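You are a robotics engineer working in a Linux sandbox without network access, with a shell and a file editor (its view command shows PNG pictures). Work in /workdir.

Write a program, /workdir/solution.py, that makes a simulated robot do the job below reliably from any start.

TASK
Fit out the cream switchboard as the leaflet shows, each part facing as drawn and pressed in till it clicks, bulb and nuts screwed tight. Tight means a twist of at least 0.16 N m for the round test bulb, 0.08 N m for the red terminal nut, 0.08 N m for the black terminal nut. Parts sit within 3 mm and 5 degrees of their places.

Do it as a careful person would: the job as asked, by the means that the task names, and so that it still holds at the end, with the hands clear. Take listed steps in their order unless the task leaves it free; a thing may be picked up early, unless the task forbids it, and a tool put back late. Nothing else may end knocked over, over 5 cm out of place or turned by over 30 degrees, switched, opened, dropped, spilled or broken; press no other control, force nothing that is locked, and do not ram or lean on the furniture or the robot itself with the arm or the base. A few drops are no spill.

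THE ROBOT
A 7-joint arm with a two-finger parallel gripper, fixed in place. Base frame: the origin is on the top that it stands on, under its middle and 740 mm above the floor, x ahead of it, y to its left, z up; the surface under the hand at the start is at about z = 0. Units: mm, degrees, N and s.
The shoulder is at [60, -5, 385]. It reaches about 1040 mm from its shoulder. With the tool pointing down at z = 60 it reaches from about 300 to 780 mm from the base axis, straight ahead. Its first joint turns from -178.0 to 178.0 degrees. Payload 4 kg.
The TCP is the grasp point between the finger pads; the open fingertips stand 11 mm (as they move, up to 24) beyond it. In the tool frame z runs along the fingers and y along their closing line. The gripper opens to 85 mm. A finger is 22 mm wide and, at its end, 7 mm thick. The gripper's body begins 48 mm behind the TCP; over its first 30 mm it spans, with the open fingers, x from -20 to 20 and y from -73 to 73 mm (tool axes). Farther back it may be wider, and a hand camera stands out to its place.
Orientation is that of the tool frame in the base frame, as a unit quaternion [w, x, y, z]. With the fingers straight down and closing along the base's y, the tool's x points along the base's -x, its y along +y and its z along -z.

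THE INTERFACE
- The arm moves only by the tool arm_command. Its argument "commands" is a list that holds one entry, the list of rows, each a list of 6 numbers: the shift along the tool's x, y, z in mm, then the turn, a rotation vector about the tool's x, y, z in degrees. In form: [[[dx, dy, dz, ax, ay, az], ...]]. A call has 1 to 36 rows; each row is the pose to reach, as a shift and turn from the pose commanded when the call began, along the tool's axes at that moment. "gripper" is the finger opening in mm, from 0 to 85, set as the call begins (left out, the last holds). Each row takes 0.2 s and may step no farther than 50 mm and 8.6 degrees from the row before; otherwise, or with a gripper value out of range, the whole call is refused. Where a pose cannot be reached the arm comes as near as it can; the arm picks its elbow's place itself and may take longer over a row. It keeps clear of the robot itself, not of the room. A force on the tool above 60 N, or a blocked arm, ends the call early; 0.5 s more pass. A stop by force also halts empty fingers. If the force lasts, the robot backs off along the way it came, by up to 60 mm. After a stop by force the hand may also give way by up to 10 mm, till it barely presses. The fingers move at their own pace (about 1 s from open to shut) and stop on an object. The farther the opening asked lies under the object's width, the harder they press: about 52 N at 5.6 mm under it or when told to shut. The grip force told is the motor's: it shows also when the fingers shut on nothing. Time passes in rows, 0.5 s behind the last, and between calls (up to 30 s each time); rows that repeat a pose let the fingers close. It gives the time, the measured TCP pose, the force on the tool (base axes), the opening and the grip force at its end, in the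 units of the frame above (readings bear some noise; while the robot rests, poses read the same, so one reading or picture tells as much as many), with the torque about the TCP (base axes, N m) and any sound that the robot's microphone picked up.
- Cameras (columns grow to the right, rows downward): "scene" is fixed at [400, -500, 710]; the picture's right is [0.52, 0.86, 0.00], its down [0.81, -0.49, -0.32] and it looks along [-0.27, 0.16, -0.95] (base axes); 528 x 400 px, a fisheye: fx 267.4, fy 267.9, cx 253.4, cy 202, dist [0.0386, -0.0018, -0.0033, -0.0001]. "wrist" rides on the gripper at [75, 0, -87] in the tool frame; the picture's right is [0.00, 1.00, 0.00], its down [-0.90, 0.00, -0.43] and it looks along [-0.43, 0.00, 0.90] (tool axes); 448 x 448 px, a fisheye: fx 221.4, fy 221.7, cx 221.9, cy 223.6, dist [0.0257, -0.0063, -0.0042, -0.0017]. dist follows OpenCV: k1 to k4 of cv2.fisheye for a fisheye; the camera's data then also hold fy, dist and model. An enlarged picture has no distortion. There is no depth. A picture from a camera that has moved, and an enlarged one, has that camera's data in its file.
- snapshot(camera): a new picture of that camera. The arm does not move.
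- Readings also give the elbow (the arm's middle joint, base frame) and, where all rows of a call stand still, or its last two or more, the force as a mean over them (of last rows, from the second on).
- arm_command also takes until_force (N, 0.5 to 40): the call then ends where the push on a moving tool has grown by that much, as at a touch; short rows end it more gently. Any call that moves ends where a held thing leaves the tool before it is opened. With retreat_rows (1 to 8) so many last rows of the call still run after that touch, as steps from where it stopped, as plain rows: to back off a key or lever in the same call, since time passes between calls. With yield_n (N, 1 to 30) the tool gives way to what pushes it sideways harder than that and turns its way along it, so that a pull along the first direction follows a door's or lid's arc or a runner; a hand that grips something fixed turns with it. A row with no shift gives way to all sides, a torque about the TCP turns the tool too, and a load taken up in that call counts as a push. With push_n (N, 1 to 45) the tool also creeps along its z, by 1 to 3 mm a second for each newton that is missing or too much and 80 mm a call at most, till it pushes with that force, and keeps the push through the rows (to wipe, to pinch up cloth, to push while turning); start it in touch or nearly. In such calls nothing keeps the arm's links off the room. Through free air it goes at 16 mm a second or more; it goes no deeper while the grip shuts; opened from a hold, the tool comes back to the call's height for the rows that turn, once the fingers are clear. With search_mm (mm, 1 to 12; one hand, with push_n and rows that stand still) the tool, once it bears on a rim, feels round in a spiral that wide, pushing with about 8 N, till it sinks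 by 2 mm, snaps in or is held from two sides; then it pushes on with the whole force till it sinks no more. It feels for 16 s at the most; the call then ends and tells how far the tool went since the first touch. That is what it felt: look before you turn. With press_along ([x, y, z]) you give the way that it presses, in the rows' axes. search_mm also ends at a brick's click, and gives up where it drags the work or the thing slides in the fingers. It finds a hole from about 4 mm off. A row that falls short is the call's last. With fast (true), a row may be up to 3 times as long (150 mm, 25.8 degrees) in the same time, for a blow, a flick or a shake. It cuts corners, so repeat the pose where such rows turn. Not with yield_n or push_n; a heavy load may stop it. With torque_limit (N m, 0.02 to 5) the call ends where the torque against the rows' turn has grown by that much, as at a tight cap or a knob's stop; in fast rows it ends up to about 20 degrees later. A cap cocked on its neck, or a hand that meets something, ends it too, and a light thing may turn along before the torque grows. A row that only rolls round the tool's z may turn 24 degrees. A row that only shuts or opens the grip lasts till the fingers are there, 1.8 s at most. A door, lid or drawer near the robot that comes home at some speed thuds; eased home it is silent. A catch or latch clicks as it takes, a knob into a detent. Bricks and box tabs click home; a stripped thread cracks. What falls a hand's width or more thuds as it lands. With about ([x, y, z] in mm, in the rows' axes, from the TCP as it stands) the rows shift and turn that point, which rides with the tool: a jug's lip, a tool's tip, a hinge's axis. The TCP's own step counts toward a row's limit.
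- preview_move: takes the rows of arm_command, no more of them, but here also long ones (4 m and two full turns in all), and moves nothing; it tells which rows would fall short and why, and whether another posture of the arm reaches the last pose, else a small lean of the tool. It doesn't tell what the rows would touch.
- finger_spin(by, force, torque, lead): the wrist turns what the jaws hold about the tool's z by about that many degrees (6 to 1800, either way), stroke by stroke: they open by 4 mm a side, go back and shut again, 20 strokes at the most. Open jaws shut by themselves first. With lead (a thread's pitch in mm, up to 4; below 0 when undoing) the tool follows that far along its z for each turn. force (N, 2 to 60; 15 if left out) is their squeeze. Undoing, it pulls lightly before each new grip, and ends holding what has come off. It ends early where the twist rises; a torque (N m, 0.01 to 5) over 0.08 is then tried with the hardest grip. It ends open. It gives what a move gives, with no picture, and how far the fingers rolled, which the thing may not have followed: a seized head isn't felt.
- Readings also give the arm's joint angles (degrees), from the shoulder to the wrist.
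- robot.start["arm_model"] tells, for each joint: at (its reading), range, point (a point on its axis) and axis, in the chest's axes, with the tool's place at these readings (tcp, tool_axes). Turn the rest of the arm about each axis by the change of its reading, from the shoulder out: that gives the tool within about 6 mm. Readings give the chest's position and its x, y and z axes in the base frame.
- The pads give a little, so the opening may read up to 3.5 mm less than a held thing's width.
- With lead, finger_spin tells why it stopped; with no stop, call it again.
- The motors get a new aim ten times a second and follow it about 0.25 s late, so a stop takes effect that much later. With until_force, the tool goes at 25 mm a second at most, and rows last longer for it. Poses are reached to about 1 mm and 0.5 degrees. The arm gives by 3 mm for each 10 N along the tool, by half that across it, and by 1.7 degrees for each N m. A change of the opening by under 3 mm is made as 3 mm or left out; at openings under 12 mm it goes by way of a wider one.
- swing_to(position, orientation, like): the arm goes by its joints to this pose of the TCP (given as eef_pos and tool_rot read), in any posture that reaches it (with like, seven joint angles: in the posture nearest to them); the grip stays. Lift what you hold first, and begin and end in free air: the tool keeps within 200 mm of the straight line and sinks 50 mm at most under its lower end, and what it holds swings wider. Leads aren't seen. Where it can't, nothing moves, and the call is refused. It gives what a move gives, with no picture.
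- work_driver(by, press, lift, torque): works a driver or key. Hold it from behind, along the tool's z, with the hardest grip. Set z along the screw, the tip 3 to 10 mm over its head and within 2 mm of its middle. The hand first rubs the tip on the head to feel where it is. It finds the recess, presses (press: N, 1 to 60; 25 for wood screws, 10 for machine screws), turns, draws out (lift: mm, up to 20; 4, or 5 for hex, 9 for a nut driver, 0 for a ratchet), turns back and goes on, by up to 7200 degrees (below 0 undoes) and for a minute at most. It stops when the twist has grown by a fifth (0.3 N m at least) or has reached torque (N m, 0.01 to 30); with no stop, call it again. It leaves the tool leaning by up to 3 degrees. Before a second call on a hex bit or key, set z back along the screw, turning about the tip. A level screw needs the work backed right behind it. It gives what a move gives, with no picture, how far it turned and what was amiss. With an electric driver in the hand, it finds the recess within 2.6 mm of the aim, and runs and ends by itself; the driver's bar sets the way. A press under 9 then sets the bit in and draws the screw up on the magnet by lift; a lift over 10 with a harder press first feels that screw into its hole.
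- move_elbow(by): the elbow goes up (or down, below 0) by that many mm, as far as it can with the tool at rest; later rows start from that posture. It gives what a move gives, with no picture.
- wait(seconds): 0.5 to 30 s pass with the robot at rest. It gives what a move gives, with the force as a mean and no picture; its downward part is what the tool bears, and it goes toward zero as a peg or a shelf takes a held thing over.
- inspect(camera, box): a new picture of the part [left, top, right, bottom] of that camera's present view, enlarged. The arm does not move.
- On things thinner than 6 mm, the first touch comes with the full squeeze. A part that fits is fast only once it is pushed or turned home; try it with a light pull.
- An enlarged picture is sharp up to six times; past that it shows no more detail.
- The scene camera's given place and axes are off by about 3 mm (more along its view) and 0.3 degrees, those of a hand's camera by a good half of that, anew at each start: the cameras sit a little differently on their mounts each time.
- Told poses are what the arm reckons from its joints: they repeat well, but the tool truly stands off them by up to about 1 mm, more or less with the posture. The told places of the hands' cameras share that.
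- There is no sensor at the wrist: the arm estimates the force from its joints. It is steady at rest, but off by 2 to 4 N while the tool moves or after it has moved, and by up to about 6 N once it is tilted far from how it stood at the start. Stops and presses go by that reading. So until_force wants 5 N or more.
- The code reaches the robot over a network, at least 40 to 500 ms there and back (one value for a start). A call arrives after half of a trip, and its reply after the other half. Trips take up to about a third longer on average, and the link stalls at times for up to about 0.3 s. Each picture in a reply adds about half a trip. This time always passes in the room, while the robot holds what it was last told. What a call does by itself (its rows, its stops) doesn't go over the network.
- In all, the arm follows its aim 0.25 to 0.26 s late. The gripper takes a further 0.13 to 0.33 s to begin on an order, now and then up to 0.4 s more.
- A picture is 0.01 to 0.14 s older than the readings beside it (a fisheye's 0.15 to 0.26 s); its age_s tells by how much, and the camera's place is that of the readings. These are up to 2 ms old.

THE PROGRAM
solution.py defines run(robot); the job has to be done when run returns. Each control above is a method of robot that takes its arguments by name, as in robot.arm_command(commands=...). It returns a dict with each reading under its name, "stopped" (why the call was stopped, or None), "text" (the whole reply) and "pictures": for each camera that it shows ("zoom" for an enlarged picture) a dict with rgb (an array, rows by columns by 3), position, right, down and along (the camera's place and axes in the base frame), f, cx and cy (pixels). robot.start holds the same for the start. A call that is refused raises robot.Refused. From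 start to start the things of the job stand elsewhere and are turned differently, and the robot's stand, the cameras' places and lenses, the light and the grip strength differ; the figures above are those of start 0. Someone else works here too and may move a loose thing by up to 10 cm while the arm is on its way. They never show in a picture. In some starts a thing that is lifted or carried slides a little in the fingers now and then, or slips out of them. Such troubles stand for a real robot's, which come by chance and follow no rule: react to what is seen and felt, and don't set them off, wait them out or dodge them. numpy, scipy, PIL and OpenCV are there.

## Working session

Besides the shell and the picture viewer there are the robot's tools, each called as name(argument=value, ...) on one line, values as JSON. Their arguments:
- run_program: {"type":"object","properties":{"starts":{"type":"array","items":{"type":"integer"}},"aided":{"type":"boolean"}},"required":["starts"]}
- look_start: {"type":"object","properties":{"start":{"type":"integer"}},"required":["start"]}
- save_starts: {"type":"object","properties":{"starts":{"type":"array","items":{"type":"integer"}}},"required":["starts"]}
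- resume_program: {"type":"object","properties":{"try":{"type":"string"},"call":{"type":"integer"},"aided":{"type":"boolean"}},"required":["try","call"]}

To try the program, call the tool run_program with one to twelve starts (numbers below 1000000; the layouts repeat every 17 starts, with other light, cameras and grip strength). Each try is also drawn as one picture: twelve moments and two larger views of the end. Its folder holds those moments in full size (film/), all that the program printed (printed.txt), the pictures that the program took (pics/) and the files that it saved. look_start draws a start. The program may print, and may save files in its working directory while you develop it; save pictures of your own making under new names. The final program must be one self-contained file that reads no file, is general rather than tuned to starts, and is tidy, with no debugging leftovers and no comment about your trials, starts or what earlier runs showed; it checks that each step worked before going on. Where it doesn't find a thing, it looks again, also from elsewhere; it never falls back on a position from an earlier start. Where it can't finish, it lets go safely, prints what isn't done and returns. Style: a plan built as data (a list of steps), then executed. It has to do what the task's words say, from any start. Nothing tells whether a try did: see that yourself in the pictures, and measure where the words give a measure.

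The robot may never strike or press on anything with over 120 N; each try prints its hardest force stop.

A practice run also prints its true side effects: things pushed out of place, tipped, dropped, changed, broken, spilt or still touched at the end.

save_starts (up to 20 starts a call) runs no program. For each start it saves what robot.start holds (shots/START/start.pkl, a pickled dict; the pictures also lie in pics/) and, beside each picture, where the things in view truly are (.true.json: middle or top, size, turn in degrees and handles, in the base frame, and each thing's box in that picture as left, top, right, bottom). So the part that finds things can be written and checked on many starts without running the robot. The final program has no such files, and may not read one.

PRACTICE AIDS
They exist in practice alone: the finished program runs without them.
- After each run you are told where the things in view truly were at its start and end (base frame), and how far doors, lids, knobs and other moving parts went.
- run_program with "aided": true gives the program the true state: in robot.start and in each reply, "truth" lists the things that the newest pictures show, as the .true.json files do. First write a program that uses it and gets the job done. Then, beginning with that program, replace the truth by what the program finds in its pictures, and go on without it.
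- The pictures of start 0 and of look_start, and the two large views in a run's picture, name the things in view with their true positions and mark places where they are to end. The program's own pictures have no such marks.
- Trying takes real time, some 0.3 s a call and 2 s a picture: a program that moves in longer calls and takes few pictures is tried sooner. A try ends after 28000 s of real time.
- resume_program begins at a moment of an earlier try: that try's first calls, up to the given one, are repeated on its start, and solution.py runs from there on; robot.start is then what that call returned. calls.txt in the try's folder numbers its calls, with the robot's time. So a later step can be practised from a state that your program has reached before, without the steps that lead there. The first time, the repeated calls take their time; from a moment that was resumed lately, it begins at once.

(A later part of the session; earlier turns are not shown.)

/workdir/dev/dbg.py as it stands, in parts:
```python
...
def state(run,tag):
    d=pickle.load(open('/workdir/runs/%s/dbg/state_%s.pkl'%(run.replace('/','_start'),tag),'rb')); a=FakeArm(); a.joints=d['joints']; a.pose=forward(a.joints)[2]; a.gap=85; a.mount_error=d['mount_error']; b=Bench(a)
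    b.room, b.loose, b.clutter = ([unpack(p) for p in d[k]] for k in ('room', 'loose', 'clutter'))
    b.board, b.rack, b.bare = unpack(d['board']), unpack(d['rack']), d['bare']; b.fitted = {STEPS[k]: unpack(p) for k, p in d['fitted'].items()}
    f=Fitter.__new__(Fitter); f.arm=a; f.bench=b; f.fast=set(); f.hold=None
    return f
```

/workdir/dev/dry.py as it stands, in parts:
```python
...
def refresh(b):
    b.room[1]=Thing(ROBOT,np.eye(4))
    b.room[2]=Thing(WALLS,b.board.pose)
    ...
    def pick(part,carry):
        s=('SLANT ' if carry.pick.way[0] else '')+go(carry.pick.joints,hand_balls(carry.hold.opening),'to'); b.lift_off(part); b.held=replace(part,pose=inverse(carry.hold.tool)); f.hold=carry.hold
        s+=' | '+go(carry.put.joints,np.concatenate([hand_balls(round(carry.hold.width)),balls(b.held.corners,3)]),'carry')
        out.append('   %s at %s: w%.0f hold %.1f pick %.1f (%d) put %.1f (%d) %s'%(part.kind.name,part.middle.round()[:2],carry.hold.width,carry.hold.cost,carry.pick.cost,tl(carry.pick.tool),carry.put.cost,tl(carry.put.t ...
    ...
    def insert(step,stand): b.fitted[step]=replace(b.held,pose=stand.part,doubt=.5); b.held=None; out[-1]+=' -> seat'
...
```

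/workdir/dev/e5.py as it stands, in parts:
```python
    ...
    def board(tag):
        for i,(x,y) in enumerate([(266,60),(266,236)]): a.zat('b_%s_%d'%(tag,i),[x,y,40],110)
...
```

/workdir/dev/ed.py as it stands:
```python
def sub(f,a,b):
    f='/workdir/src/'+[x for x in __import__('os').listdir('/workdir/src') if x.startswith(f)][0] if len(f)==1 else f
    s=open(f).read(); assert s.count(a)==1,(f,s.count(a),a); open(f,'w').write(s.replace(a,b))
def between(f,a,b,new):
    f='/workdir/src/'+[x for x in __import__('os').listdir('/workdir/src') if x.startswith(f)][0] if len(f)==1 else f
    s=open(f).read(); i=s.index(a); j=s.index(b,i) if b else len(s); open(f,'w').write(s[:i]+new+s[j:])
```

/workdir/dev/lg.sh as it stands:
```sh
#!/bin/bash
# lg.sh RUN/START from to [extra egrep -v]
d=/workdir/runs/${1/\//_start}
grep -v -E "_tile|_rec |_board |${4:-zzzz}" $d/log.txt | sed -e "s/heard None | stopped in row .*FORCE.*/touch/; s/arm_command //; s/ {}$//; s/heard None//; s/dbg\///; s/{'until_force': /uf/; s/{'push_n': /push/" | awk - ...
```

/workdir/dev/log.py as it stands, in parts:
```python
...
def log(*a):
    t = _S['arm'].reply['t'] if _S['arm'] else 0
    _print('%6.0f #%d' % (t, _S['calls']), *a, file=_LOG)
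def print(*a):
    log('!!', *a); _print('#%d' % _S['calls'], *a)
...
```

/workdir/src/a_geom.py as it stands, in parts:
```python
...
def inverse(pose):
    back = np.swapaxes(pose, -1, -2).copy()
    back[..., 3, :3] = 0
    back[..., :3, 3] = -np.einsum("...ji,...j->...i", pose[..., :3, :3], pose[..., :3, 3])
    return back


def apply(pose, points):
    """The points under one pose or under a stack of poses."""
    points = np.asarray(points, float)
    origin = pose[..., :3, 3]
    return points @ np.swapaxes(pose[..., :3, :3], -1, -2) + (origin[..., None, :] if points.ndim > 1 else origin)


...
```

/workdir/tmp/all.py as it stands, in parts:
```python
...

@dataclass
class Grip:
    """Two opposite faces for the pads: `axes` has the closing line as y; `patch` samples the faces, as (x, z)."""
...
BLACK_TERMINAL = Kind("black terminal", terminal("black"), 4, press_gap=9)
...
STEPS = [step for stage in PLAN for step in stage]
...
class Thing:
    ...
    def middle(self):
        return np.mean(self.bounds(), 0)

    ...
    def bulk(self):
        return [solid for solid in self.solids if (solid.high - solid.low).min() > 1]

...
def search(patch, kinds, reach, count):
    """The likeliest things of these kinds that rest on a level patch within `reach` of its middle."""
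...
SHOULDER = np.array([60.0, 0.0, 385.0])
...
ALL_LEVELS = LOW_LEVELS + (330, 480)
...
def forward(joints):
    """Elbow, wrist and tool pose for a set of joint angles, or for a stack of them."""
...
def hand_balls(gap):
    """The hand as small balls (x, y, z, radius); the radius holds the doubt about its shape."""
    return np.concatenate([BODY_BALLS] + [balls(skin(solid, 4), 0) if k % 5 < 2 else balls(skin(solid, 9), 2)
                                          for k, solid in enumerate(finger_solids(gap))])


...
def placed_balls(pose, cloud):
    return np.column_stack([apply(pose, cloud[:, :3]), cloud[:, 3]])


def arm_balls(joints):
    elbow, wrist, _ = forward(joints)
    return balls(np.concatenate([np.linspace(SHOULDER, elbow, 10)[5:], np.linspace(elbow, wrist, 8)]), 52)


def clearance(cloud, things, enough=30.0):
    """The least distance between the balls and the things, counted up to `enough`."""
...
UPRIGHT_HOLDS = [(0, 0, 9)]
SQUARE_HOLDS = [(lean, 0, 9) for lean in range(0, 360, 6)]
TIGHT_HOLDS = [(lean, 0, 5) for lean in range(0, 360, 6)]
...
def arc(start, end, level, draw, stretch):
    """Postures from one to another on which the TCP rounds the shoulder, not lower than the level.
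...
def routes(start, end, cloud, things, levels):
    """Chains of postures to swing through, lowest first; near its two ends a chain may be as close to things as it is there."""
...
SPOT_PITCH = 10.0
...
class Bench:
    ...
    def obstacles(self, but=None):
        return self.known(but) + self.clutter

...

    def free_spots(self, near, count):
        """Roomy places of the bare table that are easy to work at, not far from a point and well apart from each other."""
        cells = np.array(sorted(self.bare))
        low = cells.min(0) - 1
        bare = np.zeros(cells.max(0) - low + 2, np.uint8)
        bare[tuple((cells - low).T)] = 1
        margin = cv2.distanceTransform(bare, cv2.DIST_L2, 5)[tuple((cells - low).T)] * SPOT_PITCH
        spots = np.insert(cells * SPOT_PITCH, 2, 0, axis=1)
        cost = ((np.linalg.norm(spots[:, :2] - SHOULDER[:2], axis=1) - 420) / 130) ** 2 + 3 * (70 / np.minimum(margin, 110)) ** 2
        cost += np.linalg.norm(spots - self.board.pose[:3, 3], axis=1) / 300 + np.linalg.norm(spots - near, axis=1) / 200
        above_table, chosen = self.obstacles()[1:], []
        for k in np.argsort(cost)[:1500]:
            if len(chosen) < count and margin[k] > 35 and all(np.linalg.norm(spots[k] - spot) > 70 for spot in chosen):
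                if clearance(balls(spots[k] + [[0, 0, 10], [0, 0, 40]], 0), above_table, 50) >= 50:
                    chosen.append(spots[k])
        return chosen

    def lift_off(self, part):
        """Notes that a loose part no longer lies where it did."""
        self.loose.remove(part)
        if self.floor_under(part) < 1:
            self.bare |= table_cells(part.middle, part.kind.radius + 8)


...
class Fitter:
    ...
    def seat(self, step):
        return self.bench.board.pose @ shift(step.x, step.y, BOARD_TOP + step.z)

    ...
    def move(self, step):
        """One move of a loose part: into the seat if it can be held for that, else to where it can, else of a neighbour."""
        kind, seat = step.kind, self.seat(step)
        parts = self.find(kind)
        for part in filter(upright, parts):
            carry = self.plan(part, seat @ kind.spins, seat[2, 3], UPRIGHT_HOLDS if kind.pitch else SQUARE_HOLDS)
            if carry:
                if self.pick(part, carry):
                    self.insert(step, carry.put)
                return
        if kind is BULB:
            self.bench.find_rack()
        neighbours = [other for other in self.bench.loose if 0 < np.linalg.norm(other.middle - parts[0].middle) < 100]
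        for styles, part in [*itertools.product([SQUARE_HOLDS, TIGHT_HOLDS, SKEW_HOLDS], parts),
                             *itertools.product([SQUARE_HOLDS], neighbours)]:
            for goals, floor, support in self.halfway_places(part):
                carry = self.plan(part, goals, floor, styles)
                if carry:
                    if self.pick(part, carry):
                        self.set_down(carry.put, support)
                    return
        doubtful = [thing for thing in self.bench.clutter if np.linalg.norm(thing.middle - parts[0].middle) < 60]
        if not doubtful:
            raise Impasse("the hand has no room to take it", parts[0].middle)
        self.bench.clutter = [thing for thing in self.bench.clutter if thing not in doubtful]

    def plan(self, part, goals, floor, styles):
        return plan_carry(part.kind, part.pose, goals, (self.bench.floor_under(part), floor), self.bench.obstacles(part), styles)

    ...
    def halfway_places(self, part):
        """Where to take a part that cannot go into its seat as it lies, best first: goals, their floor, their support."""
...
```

```bash
cd /workdir; grep -h -E "slipped|not where|does not sit|not in its seat|does not enter|met something|did not shut" runs/0{23,30,31}_start*/printed.txt | sed 's/^#[0-9]* //' | sort | uniq -c | sort -rn | head -30; for f in runs/0{23,30}_start*/log.txt; do grep -n -B4 -E "slipped|leaves the tool|left the" $f | grep -E "left|leaves|travel|slipped" | sed "s|^|$(echo $f | cut -c6-15) |" | cut -c1-210 | head -8; done
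```

```text
     64 fan regulator: it is not where it was seen
     32 white socket: it does not enter its seat
     32 fan regulator: it does not enter its seat
     32 bulb holder: it does not enter its seat
     32 black socket: it does not enter its seat
     31 black terminal: it does not enter its seat
     30 red terminal: it does not enter its seat
      8 piano switch: it is not where it was seen
      3 piano switch: it is not in its seat
      2 piano switch: the fingers did not shut on it as they should
      1 red terminal: it is not where it was seen
      1 fuse carrier: it has slipped in the fingers
      1 bulb holder: the fingers did not shut on it as they should
      1 bulb holder: it has slipped in the fingers
023_start0 297:   889 #577    arm_command {} [215.5, 143.6, 96.2] F [-0.6, 0.8, 0.2] gap 35.3 heard None | stopped in row 4: the held thing left the tool; the commanded pose is now the measured one {}
023_start2 197-   612 #385   travel to [474.  -0. 140.] [ -0.  37.   0. 112.  -1.  30.  46.]
023_start2 201:   627 #392    arm_command {} [473.7, 0.4, 94.5] F [0.6, -0.6, 0.1] gap 9.9 heard None | stopped in row 4: the held thing left the tool; the commanded pose is now the measured one {}
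023_start2 301-  1020 #633   travel to [263. -42. 139.] [  4.  32.  -1. 139.  28.  26.  12.]
023_start2 305:  1029 #638    arm_command {} [263.3, -42.3, 98.2] F [0.7, -1.3, 0.1] gap 33.6 heard None | stopped in row 3: the held thing left the tool; the commanded pose is now the measured one {}
030_start4 1018-  2875 #1584   travel to [275.  -8.  92.] [-24.  44.  -1. 135. -36.  25.  -2.]
030_start4 1020:  2885 #1592    swing_to {} [414.9, -46.3, 147.3] F [-0.1, -1.6, -0.8] gap 10.4 heard None | the held thing left the tool; the commanded pose is now the measured one {}
030_start4 1021:  2887 #1592 !! red nut: a swing was stopped (the held thing left the tool; the commanded pose is now the measured one)
030_start8 162-   471 #252   travel to [501.  61.  99.] [  5.  46.   0. 102.  -8.  36. -39.]
030_start8 164:   482 #259    arm_command {} [502.1, 61.7, 97.8] F [1.6, 0.4, -0.6] gap 41.9 heard None | stopped in row 6: the held thing left the tool; the commanded pose is now the measured one {}
030_start8 165:   484 #259 !! bulb holder: it has slipped in the fingers
030_start8 589-  1880 #967   travel to [440. 134.  89.] [ -3.  48.   0. 120. -67.  33. -23.]
030_start8 591:  1891 #974    arm_command {} [442.7, 133.2, 87.4] F [1.3, 2.3, -0.1] gap 38.1 heard None | stopped in row 6: the held thing left the tool; the commanded pose is now the measured one {}
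030_start8 592:  1893 #974 !! fuse carrier: it has slipped in the fingers
030_start9 201-   517 #347   travel to [  42. -375.   88.] [-101.   56.    1.   92.  -13.   61.  -12.]
030_start9 203:   534 #357    swing_to {} [-74.8, -600.5, 107.1] F [1.3, 0.7, -1.0] gap 46.0 heard thud | the held thing left the tool; the commanded pose is now the measured one {}
030_start9 204:   537 #357 !! piano switch: a swing was stopped (the held thing left the tool; the commanded pose is now the measured one)
030_start9 1096:  1949 #1549    arm_command {} [313.5, 8.7, 103.6] F [-1.1, 0.5, 1.2] gap 37.6 heard None | stopped in row 4: the held thing left the tool; the commanded pose is now the measured one {'stops so 
030_start9 1217-  2149 #1701   travel to [  67. -164.   97.] [-106.   45.   -1.  135.  -17.   28.   64.]
030_start9 1219:  2160 #1709    swing_to {} [154.6, -313.6, 88.4] F [-1.5, -0.1, 1.9] gap 18.0 heard None | the held thing left the tool; the commanded pose is now the measured one {'stops so far': 1}
030_start9 1220:  2162 #1709 !! piano switch: a swing was stopped (the held thing left the tool; the commanded pose is now the measured one)
```

```bash
cd /workdir
W=190 dev/lg.sh 023/0 870 900; echo; W=190 dev/lg.sh 023/2 612 640; echo;  W=190 dev/lg.sh 030/9 1925 1990; cat tmp/d1.txt tmp/d2.txt
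```

```text
 873 #567 133_seat_piano_switch e0.97 h 1.9
 873 #567 !! fingertips piano switch
 876 #569 travel to [216. 143. 139.] [ 36. 36. -27. 136. -138. -36. -11.]
 879 #573 uf8.0} [215.9, 143.6, 83.0] F [-0.1, 1.3, 0.4] gap 35.0 touch
 882 #574 uf8.0} [216.0, 143.7, 83.0] F [-1.0, 0.8, 1.1] gap 35.0 touch
 883 #575 push30} [216.2, 145.0, 81.0] F [-1.0, 1.4, 30.9] gap 35.7 | 
 886 #576 push45} [216.1, 144.2, 81.0] F [-2.4, 0.9, 45.8] gap 34.6 heard snap | 
 889 #577 {} [215.5, 143.6, 96.2] F [-0.6, 0.8, 0.2] gap 35.3 | stopped in row 4: the held thing left the tool; the commanded pose is now the measured one
 891 #579 134_seat_piano_switch e0.99 h 0.8
 891 #579 ===== 10 pilot lamp
 891 #579 plan pilot lamp 48 none 4.8s
 891 #579 plan pilot lamp 48 w54 hold 1.9 pick 0.6 (0) put 0.6 (0) at [ 79. 472. 12.] 0.6s

 612 #385 travel to [474. -0. 140.] [ -0. 37. 0. 112. -1. 30. 46.]
 617 #389 push30} [474.7, -0.6, 79.3] F [-5.7, -2.7, 30.1] gap 9.9 | 
 620 #390 push45} [474.8, 0.3, 79.0] F [-9.5, -1.3, 46.8] gap 7.1 | 
 624 #391 push45} [474.8, 0.3, 79.0] F [-8.7, -1.3, 44.6] gap 7.1 | 
 627 #392 {} [473.7, 0.4, 94.5] F [0.6, -0.6, 0.1] gap 9.9 | stopped in row 4: the held thing left the tool; the commanded pose is now the measured one
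 629 #394 091_seat_red_terminal e0.87 h 2.6
 629 #394 ===== 6 piano switch
 629 #394 plan piano switch 48 none 0.0s
 629 #394 plan piano switch 48 w54 hold 2.1 pick 1.0 (6) put 0.4 (6) at [ 160. -402. 12.] 0.6s
 640 #399 travel to [ -65. -331. 88.] [-109. 43. 0. 119. 4. 24. 15.]

 1926 #1536 push34} [313.1, 0.1, 79.2] F [-2.3, -0.1, 33.3] gap 30.0 | {'stops so far': 1}
 1934 #1540 goal shift [-0.14 -0.18 0.11] [ 0. -0. 0.]
 1934 #1541 734_seat_fuse_base e0.91 h 1.1
 1934 #1541 !! fingertips fuse base
 1938 #1543 travel to [315. 8. 141.] [ 13. 34. -0. 128. 17. 34. 17.]
 1939 #1545 uf8.0} [314.7, 9.7, 85.6] F [0.4, 0.3, 3.9] gap 34.4 touch
 1942 #1546 uf8.0} [315.0, 9.7, 85.7] F [0.4, -0.1, 2.1] gap 34.0 touch
 1943 #1547 push30} [315.8, 10.0, 84.4] F [0.3, -0.1, 29.2] gap 35.2 | {'stops so far': 1}
 1946 #1548 push45} [315.4, 9.2, 83.8] F [-2.1, 0.6, 46.0] gap 36.4 heard snap | {'stops so far': 1}
 1949 #1549 {} [313.5, 8.7, 103.6] F [-1.1, 0.5, 1.2] gap 37.6 | stopped in row 4: the held thing left the tool; the commanded pose is now the measured one {'stops so far': 1}
 1952 #1551 goal shift [ 0.18 -0.4 -0.07] [ 0. -0. -0.01]
 1952 #1552 736_seat_fuse_base e0.89 h 0.2
 1952 #1552 ===== 12 main switch
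 1952 #1552 plan main switch 1 w54 hold 2.1 pick 0.9 (6) put 1.8 (6) at [345. 40. 45.] 0.8s
 1962 #1555 travel to [476. 333. 98.] [ 36. 51. 2. 90. -12. 38. -98.]
 1964 #1558 737_confirm_main_switch main switch r0 [474. 335.7 15.4] p0.58 e0.78 s1.00 x0.00 ok d [-1.3 0.3 -0.2] [-0.7 -0.1 0.2]
 1981 #1564 travel to [348. 42. 130.] [ 11. 33. -1. 131. 10. 22. 24.]
 1983 #1567 738_hand_main_switch e0.83 d(tool) [0.1 0.3 0.1] [-0.2 -0. -0.2] gap 54.0
 1983 #1568 goal shift [ 0.27 -0.82 0.13] [-0. -0. -0.01]
 1989 #1573 740_hand_main_switch e0.81 d(tool) [ 0.1 -0.1 0.3] [-0.1 0.2 -0.1] gap 54.0
   main switch at [163.  86.]: w54 hold 4.4 pick 4.2 (54) put 2.6 (54) SLANT to n3 51° z130 0.1s | carry n2 33° z127 0.1s -> seat (2s)
033/11 moves 34 fails ['piano switch loops'] cpu 139 z [130. 175. 185.] xmax 452 ymin -250 len 8592 deg 2291
032/13 moves 32 fails ['red terminal loops'] cpu 134 z [129. 150. 185.] xmax 487 ymin -275 len 8996 deg 2202
   black terminal at [-20. 450.]: w20 hold 2.2 pick 0.7 (6) put 1.7 (6) to nNone 3.0s | carry n3 49° z133 0.6s -> seat (8s)
   main switch at [ 89. 255.]: w36 hold 3.7 pick 2.7 (18) put 7.7 (18) SLANT to n2 31° z129 0.1s | carry n5 95° z133 0.4s -> seat (5s)
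   fuse carrier at [-10. 400.]: w20 hold 2.2 pick 0.4 (12) put 0.8 (12) to nNone 2.1s | carry n3 46° z151 0.5s -> seat (6s)
   night lamp at [  0. 490.]: w44 hold 1.7 pick 0.6 (0) put 0.7 (0) to nNone 2.1s | carry n3 51° z149 0.5s -> seat (6s)
033/40 moves 34 fails [] cpu 110 z [134. 151. 185.] xmax 483 ymin -293 len 12408 deg 2742
032/15 moves 30 fails [] cpu 124 z [130. 149. 185.] xmax 508 ymin -282 len 9430 deg 2571
   piano switch at [  69. -149.]: w23 hold 4.4 pick 1.8 (42) put 2.6 (42) SLANT to n3 64° z133 0.2s | carry n2 18° z132 0.1s -> seat (3s)
032/9 moves 30 fails [] cpu 140 z [132. 175. 230.] xmax 492 ymin -298 len 9025 deg 2308
```

```bash
cd /workdir; python3 - <<'EOF'
import glob,re
for f in sorted(glob.glob('runs/0[23][03]_start*/log.txt')):
    if '033' in f or '020' in f: continue
    cur=None; res=[]
    for l in open(f):
        m=re.search(r'===== (\d+) (.*)',l)
        if m: cur=[m[2],0,0,None,0]; res.append(cur)
        elif cur:
            if 'heard snap' in l or 'heard click' in l: cur[1]+=1; cur[4]=re.search(r"push_n': (\d+)",l)[1] if 'push_n' in l else 'f'
            if '!! fingertips' in l: cur[2]+=1
            m=re.search(r'_seat_.* h (\S+)',l)
            if m: cur[3]=m[1]
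    print(f[5:15],' '.join('%s:%s%s/%s'%(r[0][:3]+r[0].split()[-1][:2],r[4] if r[1] else 'NOSNAP','F'*r[2],r[3]) for r in res if r[3] and 'nut' not in r[0] and r[0]!='test bulb'))
EOF
cat tmp/d1.txt tmp/d2.txt | tail -3
```

```text
023_start0 fanre:34/0.8 blaso:34/0.8 whiso:34/0.8 bulho:20/-0.5 blate:20/2.0 piasw:20/0.7 piasw:34/0.7 piasw:20/0.5 piasw:45F/0.8 pilla:20/0.3 fusba:20/0.7 maisw:34/0.3 regkn:45F/0.3 fusca:20/0.8 nigla:34/0.9
023_start1 fanre:34/0.9 blaso:20/1.2 whiso:20/1.2 bulho:34/1.1 blate:20/0.2 redte:34/0.4 piasw:34/1.9 piasw:34/1.5 piasw:20/1.9 piasw:34/1.4 pilla:34/0.4 fusba:34/1.3 maisw:34/1.7 regkn:34/1.1 fusca:20/1.8 nigla:34/1.0
023_start2 fanre:34/1.1 blaso:34/0.4 whiso:34/1.1 bulho:34/1.8 blate:20F/2.7 redte:20F/2.6 piasw:34/1.5 piasw:20/2.6 piasw:30F/2.6 piasw:20/2.2 pilla:20/2.4 fusba:34/1.9 maisw:34/2.3 regkn:34/0.8 fusca:20/2.5 nigla:20/0.6
023_start3 fanre:20/0.8 blaso:34/0.7 whiso:20/0.9 bulho:34/0.4 blate:20/0.9 redte:34/1.6 piasw:20/1.0 piasw:20/0.8 piasw:20/0.9 piasw:20/0.6 pilla:20/0.2 fusba:34/0.6 maisw:34/0.3 regkn:20/1.1 fusca:20/0.4 nigla:20/0.8
030_start4 blaso:20/0.6 whiso:34/0.8 bulho:20/-0.7 blate:20/0.4 redte:34/0.1 piasw:20/1.0 piasw:34/0.6 piasw:34/0.5 pilla:20/0.1 fusba:34/-0.3 maisw:34/-0.3 fusca:20/0.6 nigla:20/0.8
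030_start5 blaso:34/0.9 whiso:34/0.8 bulho:20/-0.5 redte:34/0.4 blate:f/0.2 piasw:20/0.9 piasw:20/0.5 piasw:20/0.4 piasw:20/0.4 pilla:f/0.1 fusba:20/-0.5 maisw:20/0.6 fusca:20/0.6 nigla:20/0.8
030_start6 piasw:NOSNAPF/12.7
030_start7 fanre:34/0.9 blaso:34/0.8 whiso:34/0.8 bulho:34/-0.5 blate:34/0.2 redte:20/0.3 piasw:34/0.4 piasw:34/0.2 piasw:34/0.2 piasw:20/0.4 pilla:20/-0.1 fusba:34/-0.2 maisw:34/-0.4 regkn:34/0.2 fusca:20/0.3 nigla:20/0.4
030_start8 fanre:34/0.9 blaso:20/0.5 whiso:34/0.9 bulho:34/0.2 blate:20/0.1 redte:20/0.2 piasw:34/0.8 piasw:20/0.2 piasw:NOSNAPFFF/2.2 pilla:20/0.1 fusba:34/-0.1 maisw:20/0.1 piasw:NOSNAPFFF/2.0 regkn:20/-0.3 fusca:20/0.5 nigla:34/0.9
030_start9 fanre:34/0.6 blaso:34/0.4 whiso:20/0.4 bulho:34/-0.2 blate:20/0.4 redte:34/0.3 piasw:34/0.6 piasw:34/0.2 pilla:20/0.1 fusba:45F/0.2 maisw:34/-0.2 piasw:34/0.5 regkn:20/0.3 fusca:20/0.1 nigla:34/0.8
032/15 moves 30 fails [] cpu 124 z [130. 149. 185.] xmax 508 ymin -282 len 9430 deg 2571
   piano switch at [  69. -149.]: w23 hold 4.4 pick 1.8 (42) put 2.6 (42) SLANT to n3 64° z133 0.2s | carry n2 18° z132 0.1s -> seat (3s)
032/9 moves 30 fails [] cpu 140 z [132. 175. 230.] xmax 492 ymin -298 len 9025 deg 2308
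```

```bash
cd /workdir/dev; export OMP_NUM_THREADS=1 OPENBLAS_NUM_THREADS=1; sleep 100; cat ../tmp/d1.txt ../tmp/d2.txt | grep moves; python3 dry.py 033/11 > ../tmp/e1.txt & python3 dry.py 032/13 > ../tmp/e2.txt; wait; grep piano ../tmp/e1.txt; grep "red terminal" ../tmp/e2.txt
```

```text
033/11 moves 34 fails ['piano switch loops'] cpu 139 z [130. 175. 185.] xmax 452 ymin -250 len 8592 deg 2291
032/13 moves 32 fails ['red terminal loops'] cpu 134 z [129. 150. 185.] xmax 487 ymin -275 len 8996 deg 2202
032/16 moves 35 fails [] cpu 196 z [133. 148. 185.] xmax 483 ymin -290 len 11075 deg 2814
033/40 moves 34 fails [] cpu 110 z [134. 151. 185.] xmax 483 ymin -293 len 12408 deg 2742
032/15 moves 30 fails [] cpu 124 z [130. 149. 185.] xmax 508 ymin -282 len 9430 deg 2571
032/9 moves 30 fails [] cpu 140 z [132. 175. 230.] xmax 492 ymin -298 len 9025 deg 2308
032/14 moves 31 fails [] cpu 147 z [131. 146. 185.] xmax 482 ymin -291 len 9818 deg 2530
   piano switch at [  43. -334.]: w54 hold 2.6 pick 1.6 (30) put 1.7 (60) to n6 114° z135 0.5s | carry n4 90° z88 0.3s -> [-210. -360.] r0 (8s)
   piano switch at [-210. -360.]: w54 hold 3.7 pick 0.9 (18) put 1.4 (18) to n4 144° z100 0.4s | carry n3 80° z131 0.3s -> seat (2s)
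   piano switch at [ -30. -296.]: w54 hold 2.6 pick 1.2 (30) put 1.8 (60) to n2 47° z131 0.1s | carry n4 105° z88 0.3s -> [  80. -360.] r0 (5s)
   piano switch at [  80. -360.]: w54 hold 3.8 pick 0.8 (24) put 1.6 (24) to n5 189° z99 0.6s | carry n3 65° z134 0.4s -> seat (3s)
   piano switch at [ -14. -426.]: w54 hold 2.6 pick 1.5 (30) put 1.7 (60) to n2 26° z130 0.1s | carry n3 92° z89 0.3s -> [ -80. -300.] r0 (5s)
   piano switch at [ 182. -398.]: w54 hold 2.5 pick 4.4 (36) put 2.6 (54) to n5 135° z89 0.4s | carry n3 117° z90 0.3s -> [  40. -470.] r0 (6s)
   piano switch at [ -80. -300.]: w23 hold 1.2 pick 0.9 (12) put 0.2 (12) to n3 67° z95 0.2s | carry n1 11° z95 0.0s -> [-150. -330.] r0 (5s)
   piano switch at [  40. -470.]: w54 hold 1.2 pick 0.7 (0) put 0.1 (0) to n2 77° z95 0.2s | carry n1 9° z93 0.0s -> [ -40. -460.] r0 (6s)
   piano switch at [-150. -330.]: w23 hold 1.2 pick 0.9 (6) put 0.2 (6) to n1 72° z96 0.2s | carry n1 9° z96 0.0s -> [-220. -310.] r0 (6s)
   piano switch at [ -40. -460.]: w23 hold 3.7 pick 0.5 (18) put 1.5 (18) to n2 34° z103 0.1s | carry n5 76° z174 0.5s -> seat (2s)
033/11 moves 34 fails ['piano switch loops'] cpu 178 z [130. 175. 185.] xmax 452 ymin -250 len 8592 deg 2291
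   red terminal at [ 88. 248.]: w20 hold 2.4 pick 1.1 (18) put 0.7 (18) to n2 124° z132 0.3s | carry n2 45° z92 0.5s -> [  2. 313.] r2 (6s)
   red terminal at [  0. 310.]: w20 hold 2.4 pick 1.2 (18) put 0.6 (18) to n1 0° z92 0.0s | carry n1 9° z92 0.4s -> [ 72. 343.] r2 (7s)
   red terminal at [ 70. 340.]: w20 hold 2.4 pick 1.0 (12) put 0.5 (12) to n1 9° z92 0.0s | carry n1 13° z92 0.5s -> [ 32. 413.] r2 (6s)
   red terminal at [ 30. 410.]: w20 hold 2.2 pick 1.0 (6) put 0.5 (6) to n1 9° z92 0.0s | carry n1 17° z91 0.1s -> [  2. 493.] r2 (20s)
   red terminal at [  0. 490.]: w20 hold 2.6 pick 2.1 (24) put 2.4 (66) to n4 98° z92 0.3s | carry n3 98° z92 0.7s -> [  0. 310.] r0 (13s)
032/13 moves 32 fails ['red terminal loops'] cpu 144 z [129. 150. 185.] xmax 487 ymin -275 len 8996 deg 2202
```

```bash
cd /workdir/dev; export OMP_NUM_THREADS=1 OPENBLAS_NUM_THREADS=1; cat > t15.py <<'EOF'
from dry import *
import dry
f=state('032/16','explored'); refresh(f.bench); b=f.bench
part=[p for p in b.loose if p.kind is BLACK_TERMINAL][0]; print(part.middle, part.pose[:3,2])
step=STEPS[4]; seat=f.seat(step)
c=None
for goals,floor,sup in f.halfway_places(part):
    c=f.plan(part,goals,floor,SQUARE_HOLDS)
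    if c: break
print(c.pick.joints.round(), c.put.joints.round(), c.put.part[:3,3])
part.pose=c.put.part
c=f.plan(part,seat@part.kind.spins,45,SQUARE_HOLDS); print(c.pick.joints.round(),c.put.joints.round())
print([t.middle.round() for t in b.clutter])
EOF
python3 t15.py; python3 dry.py 032/16 | head -9
```

```text
[300.30258581 417.41522097  10.0000006 ] [0.27136175 0.96247743 0.00000005]
[64. 68.  0. 58.  5. 84.  9.] [ 61.  66.   0. 120.  86. -60.   7.] [-20. 450.  14.]
[ 97.  47.   0.  99.  -6.  39. 147.] [ 47.  36.   0. 118.  -9.  30. 140.]
[array([ 611., -351.,   43.]), array([652., 706.,  37.]), array([583., 658.,  35.]), array([617., 629.,  30.]), array([602., 716.,  30.]), array([664., 658.,  28.])]
   fan regulator at [ 444. -222.]: w50 hold 2.0 pick 0.5 (6) put 1.4 (6) to n6 93° z477 0.3s | carry n2 61° z130 0.2s -> seat (1s)
   black socket at [ 317. -133.]: w50 hold 2.2 pick 0.5 (12) put 1.0 (12) to n2 27° z130 0.1s | carry n5 54° z134 0.2s -> seat (2s)
   white socket at [437. 134.]: w50 hold 1.9 pick 1.1 (18) put 1.4 (18) to n3 97° z134 0.2s | carry n4 98° z135 0.4s -> seat (5s)
   bulb holder at [571. 474.]: w50 hold 2.7 pick 0.6 (6) put 1.6 (6) to n4 93° z131 0.3s | carry n4 81° z129 0.2s -> seat (3s)
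   black terminal at [300. 417.]: w20 hold 2.5 pick 1.5 (30) put 2.1 (60) to n3 153° z129 0.4s | carry n8 162° z135 0.5s -> [-20. 450.] r0 (11s)
   black terminal at [-20. 450.]: w20 hold 2.2 pick 0.7 (6) put 1.7 (6) to nNone 3.1s | carry n3 49° z133 0.6s -> seat (8s)
   red terminal at [411. 276.]: w20 hold 1.9 pick 0.8 (0) put 0.5 (0) to n2 163° z133 0.4s | carry n1 8° z90 0.0s -> [434. 210.] r2 (7s)
   red terminal at [430. 210.]: w20 hold 1.9 pick 0.8 (0) put 0.5 (0) to n1 0° z90 0.0s | carry n1 7° z90 0.0s -> [434. 280.] r2 (7s)
   red terminal at [430. 280.]: w20 hold 2.6 pick 1.5 (24) put 2.3 (66) to n3 101° z93 0.2s | carry n5 96° z135 0.3s -> [  0. 380.] r0 (15s)Traceback (most recent call last):
  File "/workdir/dev/dry.py", line 44, in <module>
    f=state(sys.argv[1],sys.argv[2] if len(sys.argv)>2 else 'explored'); refresh(f.bench); dry(f,not os.environ.get('Q'))
                                                                                           ~~~^^^^^^^^^^^^^^^^^^^^^^^^^^^
  File "/workdir/dev/dry.py", line 38, in dry
    if verbose or 'nNone' in out[-1] or 'SLANT' in out[-1] or 'FAIL' in out[-1]: print(out[-1],flush=True)
                                                                                 ~~~~~^^^^^^^^^^^^^^^^^^^^
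BrokenPipeError: [Errno 32] Broken pipe
Exception ignored on flushing sys.stdout:
BrokenPipeError: [Errno 32] Broken pipe
```

```bash
cd /workdir/dev; export OMP_NUM_THREADS=1 OPENBLAS_NUM_THREADS=1; cat > t15.py <<'EOF'
from dry import *
f=state('032/16','explored'); refresh(f.bench); b=f.bench
s=np.array([ 61.,  66.,   0., 120.,  86., -60.,   7.]); e=np.array([ 97.,  47.,   0.,  99.,  -6.,  39., 147.])
cloud=hand_balls(29); th=b.obstacles()
print(next(routes(s,e,cloud,th,ALL_LEVELS),None))
for shape in [(0,0,0),(135,0,0),(230,0,0),(230,1,0),(230,1,1),(330,1,1),(480,1,1),(480,.5,.6)]:
    ch=arc(s,e,*shape); out=[]
    for q in ch:
        T=forward(q)[2]; c=np.concatenate([placed_balls(T,cloud),arm_balls(q)]); r=[clearance(c,[t]) for t in th]; k=int(np.argmin(r)); out.append('%s:%.0f(%s)'%(T[:3,3].round().astype(int).tolist(),r[k],th[k].solids[0].paint))
    print(shape,' '.join(out))
EOF
python3 t15.py
```

```text
[array([ 27.95786941,  49.6761582 ,   2.92758619, 137.65789864,
        67.68864626, -38.97737653,  35.        ]), array([ 32.49053288,  40.72420695,   2.82217532, 139.60640354,
        49.16201598, -18.76033513,  63.        ]), array([ 44.99517582,  38.2679033 ,   2.34068469, 133.74801977,
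        30.80564252,   1.03522276,  91.        ]), array([ 59.81903294,  40.21347228,   1.83369824, 121.21254238,
        12.70690358,  20.18698035, 119.        ]), array([ 97.,  47.,   0.,  99.,  -6.,  39., 147.])]
(0, 0, 0) [-2, 439, 88]:30(table) [-7, 443, 93]:23(robot) [-11, 448, 98]:-13(robot) [-16, 452, 104]:14(robot)
(135, 0, 0) [-2, 439, 88]:30(table) [-2, 439, 135]:30(table) [-7, 443, 135]:5(robot) [-11, 448, 135]:-37(robot) [-16, 452, 135]:-5(robot) [-16, 452, 104]:14(robot)
(230, 0, 0) [-2, 439, 88]:30(table) [-2, 439, 230]:30(table) [-7, 443, 230]:-15(robot) [-11, 448, 230]:-62(robot) [-16, 452, 230]:-53(robot) [-16, 452, 104]:14(robot)
(230, 1, 0) [-2, 439, 88]:30(table) [-2, 439, 230]:30(table) [322, 315, 249]:30(table) [374, 259, 268]:30(table) [319, 229, 231]:30(table) [277, 296, 230]:30(table) [-16, 452, 230]:-53(robot) [-16, 452, 104]:14(robot)
(230, 1, 1) [-2, 439, 88]:30(table) [-2, 439, 230]:30(table) [276, 294, 230]:30(table) [321, 231, 233]:30(table) [317, 227, 230]:30(table) [277, 296, 230]:30(table) [-16, 452, 230]:-53(robot) [-16, 452, 104]:14(robot)
(330, 1, 1) [-2, 439, 88]:30(table) [-2, 439, 330]:30(table) [297, 315, 358]:30(table) [343, 251, 365]:30(table) [339, 247, 360]:30(table) [277, 296, 330]:30(table) [-16, 452, 330]:-53(robot) [-16, 452, 104]:14(robot)
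(480, 1, 1) [-2, 439, 88]:30(table) [-2, 439, 480]:30(table) [285, 302, 505]:30(table) [326, 235, 510]:30(table) [324, 233, 502]:30(table) [277, 296, 480]:30(table) [-16, 452, 480]:-52(robot) [-16, 452, 104]:14(robot)
(480, 0.5, 0.6) [-2, 439, 88]:30(table) [-2, 439, 480]:30(table) [158, 394, 480]:30(table) [195, 372, 480]:23(robot) [195, 374, 480]:12(robot) [156, 400, 480]:-8(robot) [-16, 452, 480]:-52(robot) [-16, 452, 104]:14(robot)
```

```bash
cd /workdir/dev; export OMP_NUM_THREADS=1 OPENBLAS_NUM_THREADS=1; python3 - <<'EOF'
from ed import *
between('f','    def free_spots(','    def lift_off(','''    def free_spots(self, near, count):
        """Roomy places of the bare table that are easy to work at, not far from a point and well apart from each other."""
        cells = np.array(sorted(self.bare))
        low = cells.min(0) - 1
        bare = np.zeros(cells.max(0) - low + 2, np.uint8)
        bare[tuple((cells - low).T)] = 1
        margin = cv2.distanceTransform(bare, cv2.DIST_L2, 5)[tuple((cells - low).T)] * SPOT_PITCH
        spots = np.insert(cells * SPOT_PITCH, 2, 0, axis=1)
        room, headroom = (distances(spots + z * Z, self.obstacles()[1:]) for z in (15, 180))
        cost = ((np.linalg.norm(spots[:, :2] - SHOULDER[:2], axis=1) - 420) / 130) ** 2 + 3 * (70 / np.minimum(margin, 110)) ** 2
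        cost += np.linalg.norm(spots - self.board.pose[:3, 3], axis=1) / 300 + np.linalg.norm(spots - near, axis=1) / 200
        cost += np.maximum(150 - headroom, 0) / 40 + np.maximum(np.degrees(np.arctan2(spots[:, 1], spots[:, 0])) - 70, 0) / 12
        chosen = []
        for spot in spots[np.argsort(cost)][((margin > 35) & (room > 50))[np.argsort(cost)]]:
            if len(chosen) < count and all(np.linalg.norm(spot - other) > 70 for other in chosen):
                chosen.append(spot)
        return chosen

''')
sub('d','''@dataclass
class Hold:''','''def distances(points, things):
    """For each point, about how far it is from the nearest of the things."""
    return np.min([(apply(inverse(thing.pose), points) @ solid.planes[:, :3].T + solid.planes[:, 3]).max(1) - thing.doubt
                   for thing in things for solid in thing.bulk()], 0)


@dataclass
class Hold:''')
sub('g','''        for part in filter(upright, parts):
            carry = self.plan(part, seat @ kind.spins, seat[2, 3], UPRIGHT_HOLDS if kind.pitch else SQUARE_HOLDS)
''','''        for styles, part in itertools.product([UPRIGHT_HOLDS] if kind.pitch else [SQUARE_HOLDS, TIGHT_HOLDS], filter(upright, parts)):
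            carry = self.plan(part, seat @ kind.spins, seat[2, 3], styles)
''')
EOF
cat > t16.py <<'EOF'
from dry import *
import matplotlib; matplotlib.use('Agg')
EOF
python3 -c "import matplotlib" 2>&1 | tail -1
(python3 dry.py 033/11 > ../tmp/e1.txt; python3 dry.py 032/16 > ../tmp/e3.txt) & (python3 dry.py 032/13 > ../tmp/e2.txt; python3 dry.py 030/8 > ../tmp/e4.txt); wait; grep piano ../tmp/e1.txt; grep "terminal" ../tmp/e2.txt ../tmp/e3.txt; grep -h -E "moves|nNone" ../tmp/e[1-4].txt
```

```text
ModuleNotFoundError: No module named 'matplotlib'
   piano switch at [  43. -334.]: w54 hold 2.6 pick 1.6 (30) put 1.7 (60) to n6 114° z135 0.5s | carry n4 90° z88 0.3s -> [-210. -360.] r0 (8s)
   piano switch at [-210. -360.]: w54 hold 3.7 pick 0.9 (18) put 1.4 (18) to n4 144° z100 0.4s | carry n3 80° z131 0.2s -> seat (2s)
   piano switch at [ -30. -296.]: w54 hold 2.6 pick 1.2 (30) put 1.8 (60) to n2 47° z131 0.1s | carry n4 108° z88 0.3s -> [-230. -350.] r0 (5s)
   piano switch at [-230. -350.]: w54 hold 3.8 pick 1.1 (24) put 1.9 (24) to n5 161° z99 0.4s | carry n4 113° z134 1.1s -> seat (6s)
   piano switch at [ -14. -426.]: w54 hold 2.6 pick 1.5 (30) put 1.7 (60) to n2 26° z130 0.1s | carry n3 92° z89 0.3s -> [ -80. -300.] r0 (6s)
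   piano switch at [ 182. -398.]: w54 hold 2.5 pick 4.4 (36) put 2.6 (54) to n5 135° z89 0.5s | carry n4 115° z90 0.4s -> [  40. -490.] r0 (8s)
   piano switch at [ -80. -300.]: w23 hold 1.2 pick 0.9 (12) put 0.2 (12) to n2 54° z95 0.1s | carry n1 11° z95 0.0s -> [-150. -330.] r0 (9s)
   piano switch at [  40. -490.]: w54 hold 1.2 pick 0.7 (0) put 0.2 (0) to n2 107° z95 0.3s | carry n1 12° z93 0.0s -> [ -30. -420.] r0 (10s)
   piano switch at [-150. -330.]: w23 hold 1.2 pick 0.9 (6) put 0.1 (6) to n1 102° z96 0.3s | carry n1 7° z96 0.0s -> [-220. -330.] r0 (11s)
   piano switch at [ -30. -420.]: w23 hold 3.7 pick 0.5 (18) put 1.5 (18) to n2 27° z103 0.1s | carry n4 58° z134 0.3s -> seat (2s)
033/11 moves 32 fails ['piano switch loops'] cpu 194 z [131. 151. 185.] xmax 455 ymin -268 len 9321 deg 2380
../tmp/e2.txt:   black terminal at [164. 569.]: w20 hold 2.6 pick 1.9 (24) put 2.6 (66) to n4 152° z128 0.4s | carry n2 129° z92 0.3s -> [ 30. 550.] r0 (5s)
../tmp/e2.txt:   black terminal at [ 30. 550.]: w20 hold 1.9 pick 0.3 (0) put 1.3 (0) to n3 72° z101 0.2s | carry n2 37° z132 0.1s -> seat (2s)
../tmp/e2.txt:   red terminal at [ 88. 248.]: w20 hold 2.4 pick 1.1 (18) put 0.7 (18) to n2 124° z132 0.3s | carry n1 18° z92 0.4s -> [ 88. 363.] r2 (6s)
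../tmp/e2.txt:   red terminal at [ 90. 360.]: w20 hold 2.6 pick 2.3 (24) put 3.2 (66) to n4 148° z94 0.3s | carry n6 168° z92 0.4s -> [  0. 480.] r0 (6s)
../tmp/e2.txt:   red terminal at [  0. 480.]: w20 hold 1.9 pick 0.6 (0) put 1.4 (0) to n3 71° z101 0.2s | carry n3 46° z132 0.5s -> seat (3s)
../tmp/e3.txt:   black terminal at [300. 417.]: w20 hold 2.5 pick 1.5 (30) put 2.1 (60) to n3 153° z129 0.4s | carry n8 163° z135 0.5s -> [-20. 430.] r0 (10s)
../tmp/e3.txt:   black terminal at [-20. 430.]: w20 hold 2.2 pick 0.9 (6) put 1.6 (6) to n4 100° z102 1.7s | carry n2 35° z133 0.7s -> seat (6s)
../tmp/e3.txt:   red terminal at [411. 276.]: w20 hold 1.9 pick 0.8 (0) put 0.5 (0) to n1 52° z133 0.1s | carry n1 8° z90 0.0s -> [434. 210.] r2 (7s)
../tmp/e3.txt:   red terminal at [430. 210.]: w20 hold 1.9 pick 0.8 (0) put 0.5 (0) to n1 0° z90 0.0s | carry n1 7° z90 0.0s -> [434. 280.] r2 (8s)
../tmp/e3.txt:   red terminal at [430. 280.]: w20 hold 2.6 pick 1.5 (24) put 2.6 (66) to n3 101° z93 0.3s | carry n7 127° z92 0.4s -> [ 330. -210.] r0 (19s)
../tmp/e3.txt:   red terminal at [ 330. -210.]: w20 hold 1.9 pick 1.0 (0) put 1.6 (0) to n4 139° z101 0.3s | carry n4 83° z132 0.2s -> seat (3s)
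033/11 moves 32 fails ['piano switch loops'] cpu 194 z [131. 151. 185.] xmax 455 ymin -268 len 9321 deg 2380
032/13 moves 30 fails [] cpu 109 z [132. 149. 185.] xmax 513 ymin -269 len 8469 deg 2370
032/16 moves 35 fails [] cpu 186 z [133. 148. 185.] xmax 485 ymin -293 len 11197 deg 2761
030/8 moves 32 fails ['piano switch'] cpu 192 z [132. 148. 185.] xmax 492 ymin -255 len 9514 deg 2584
```

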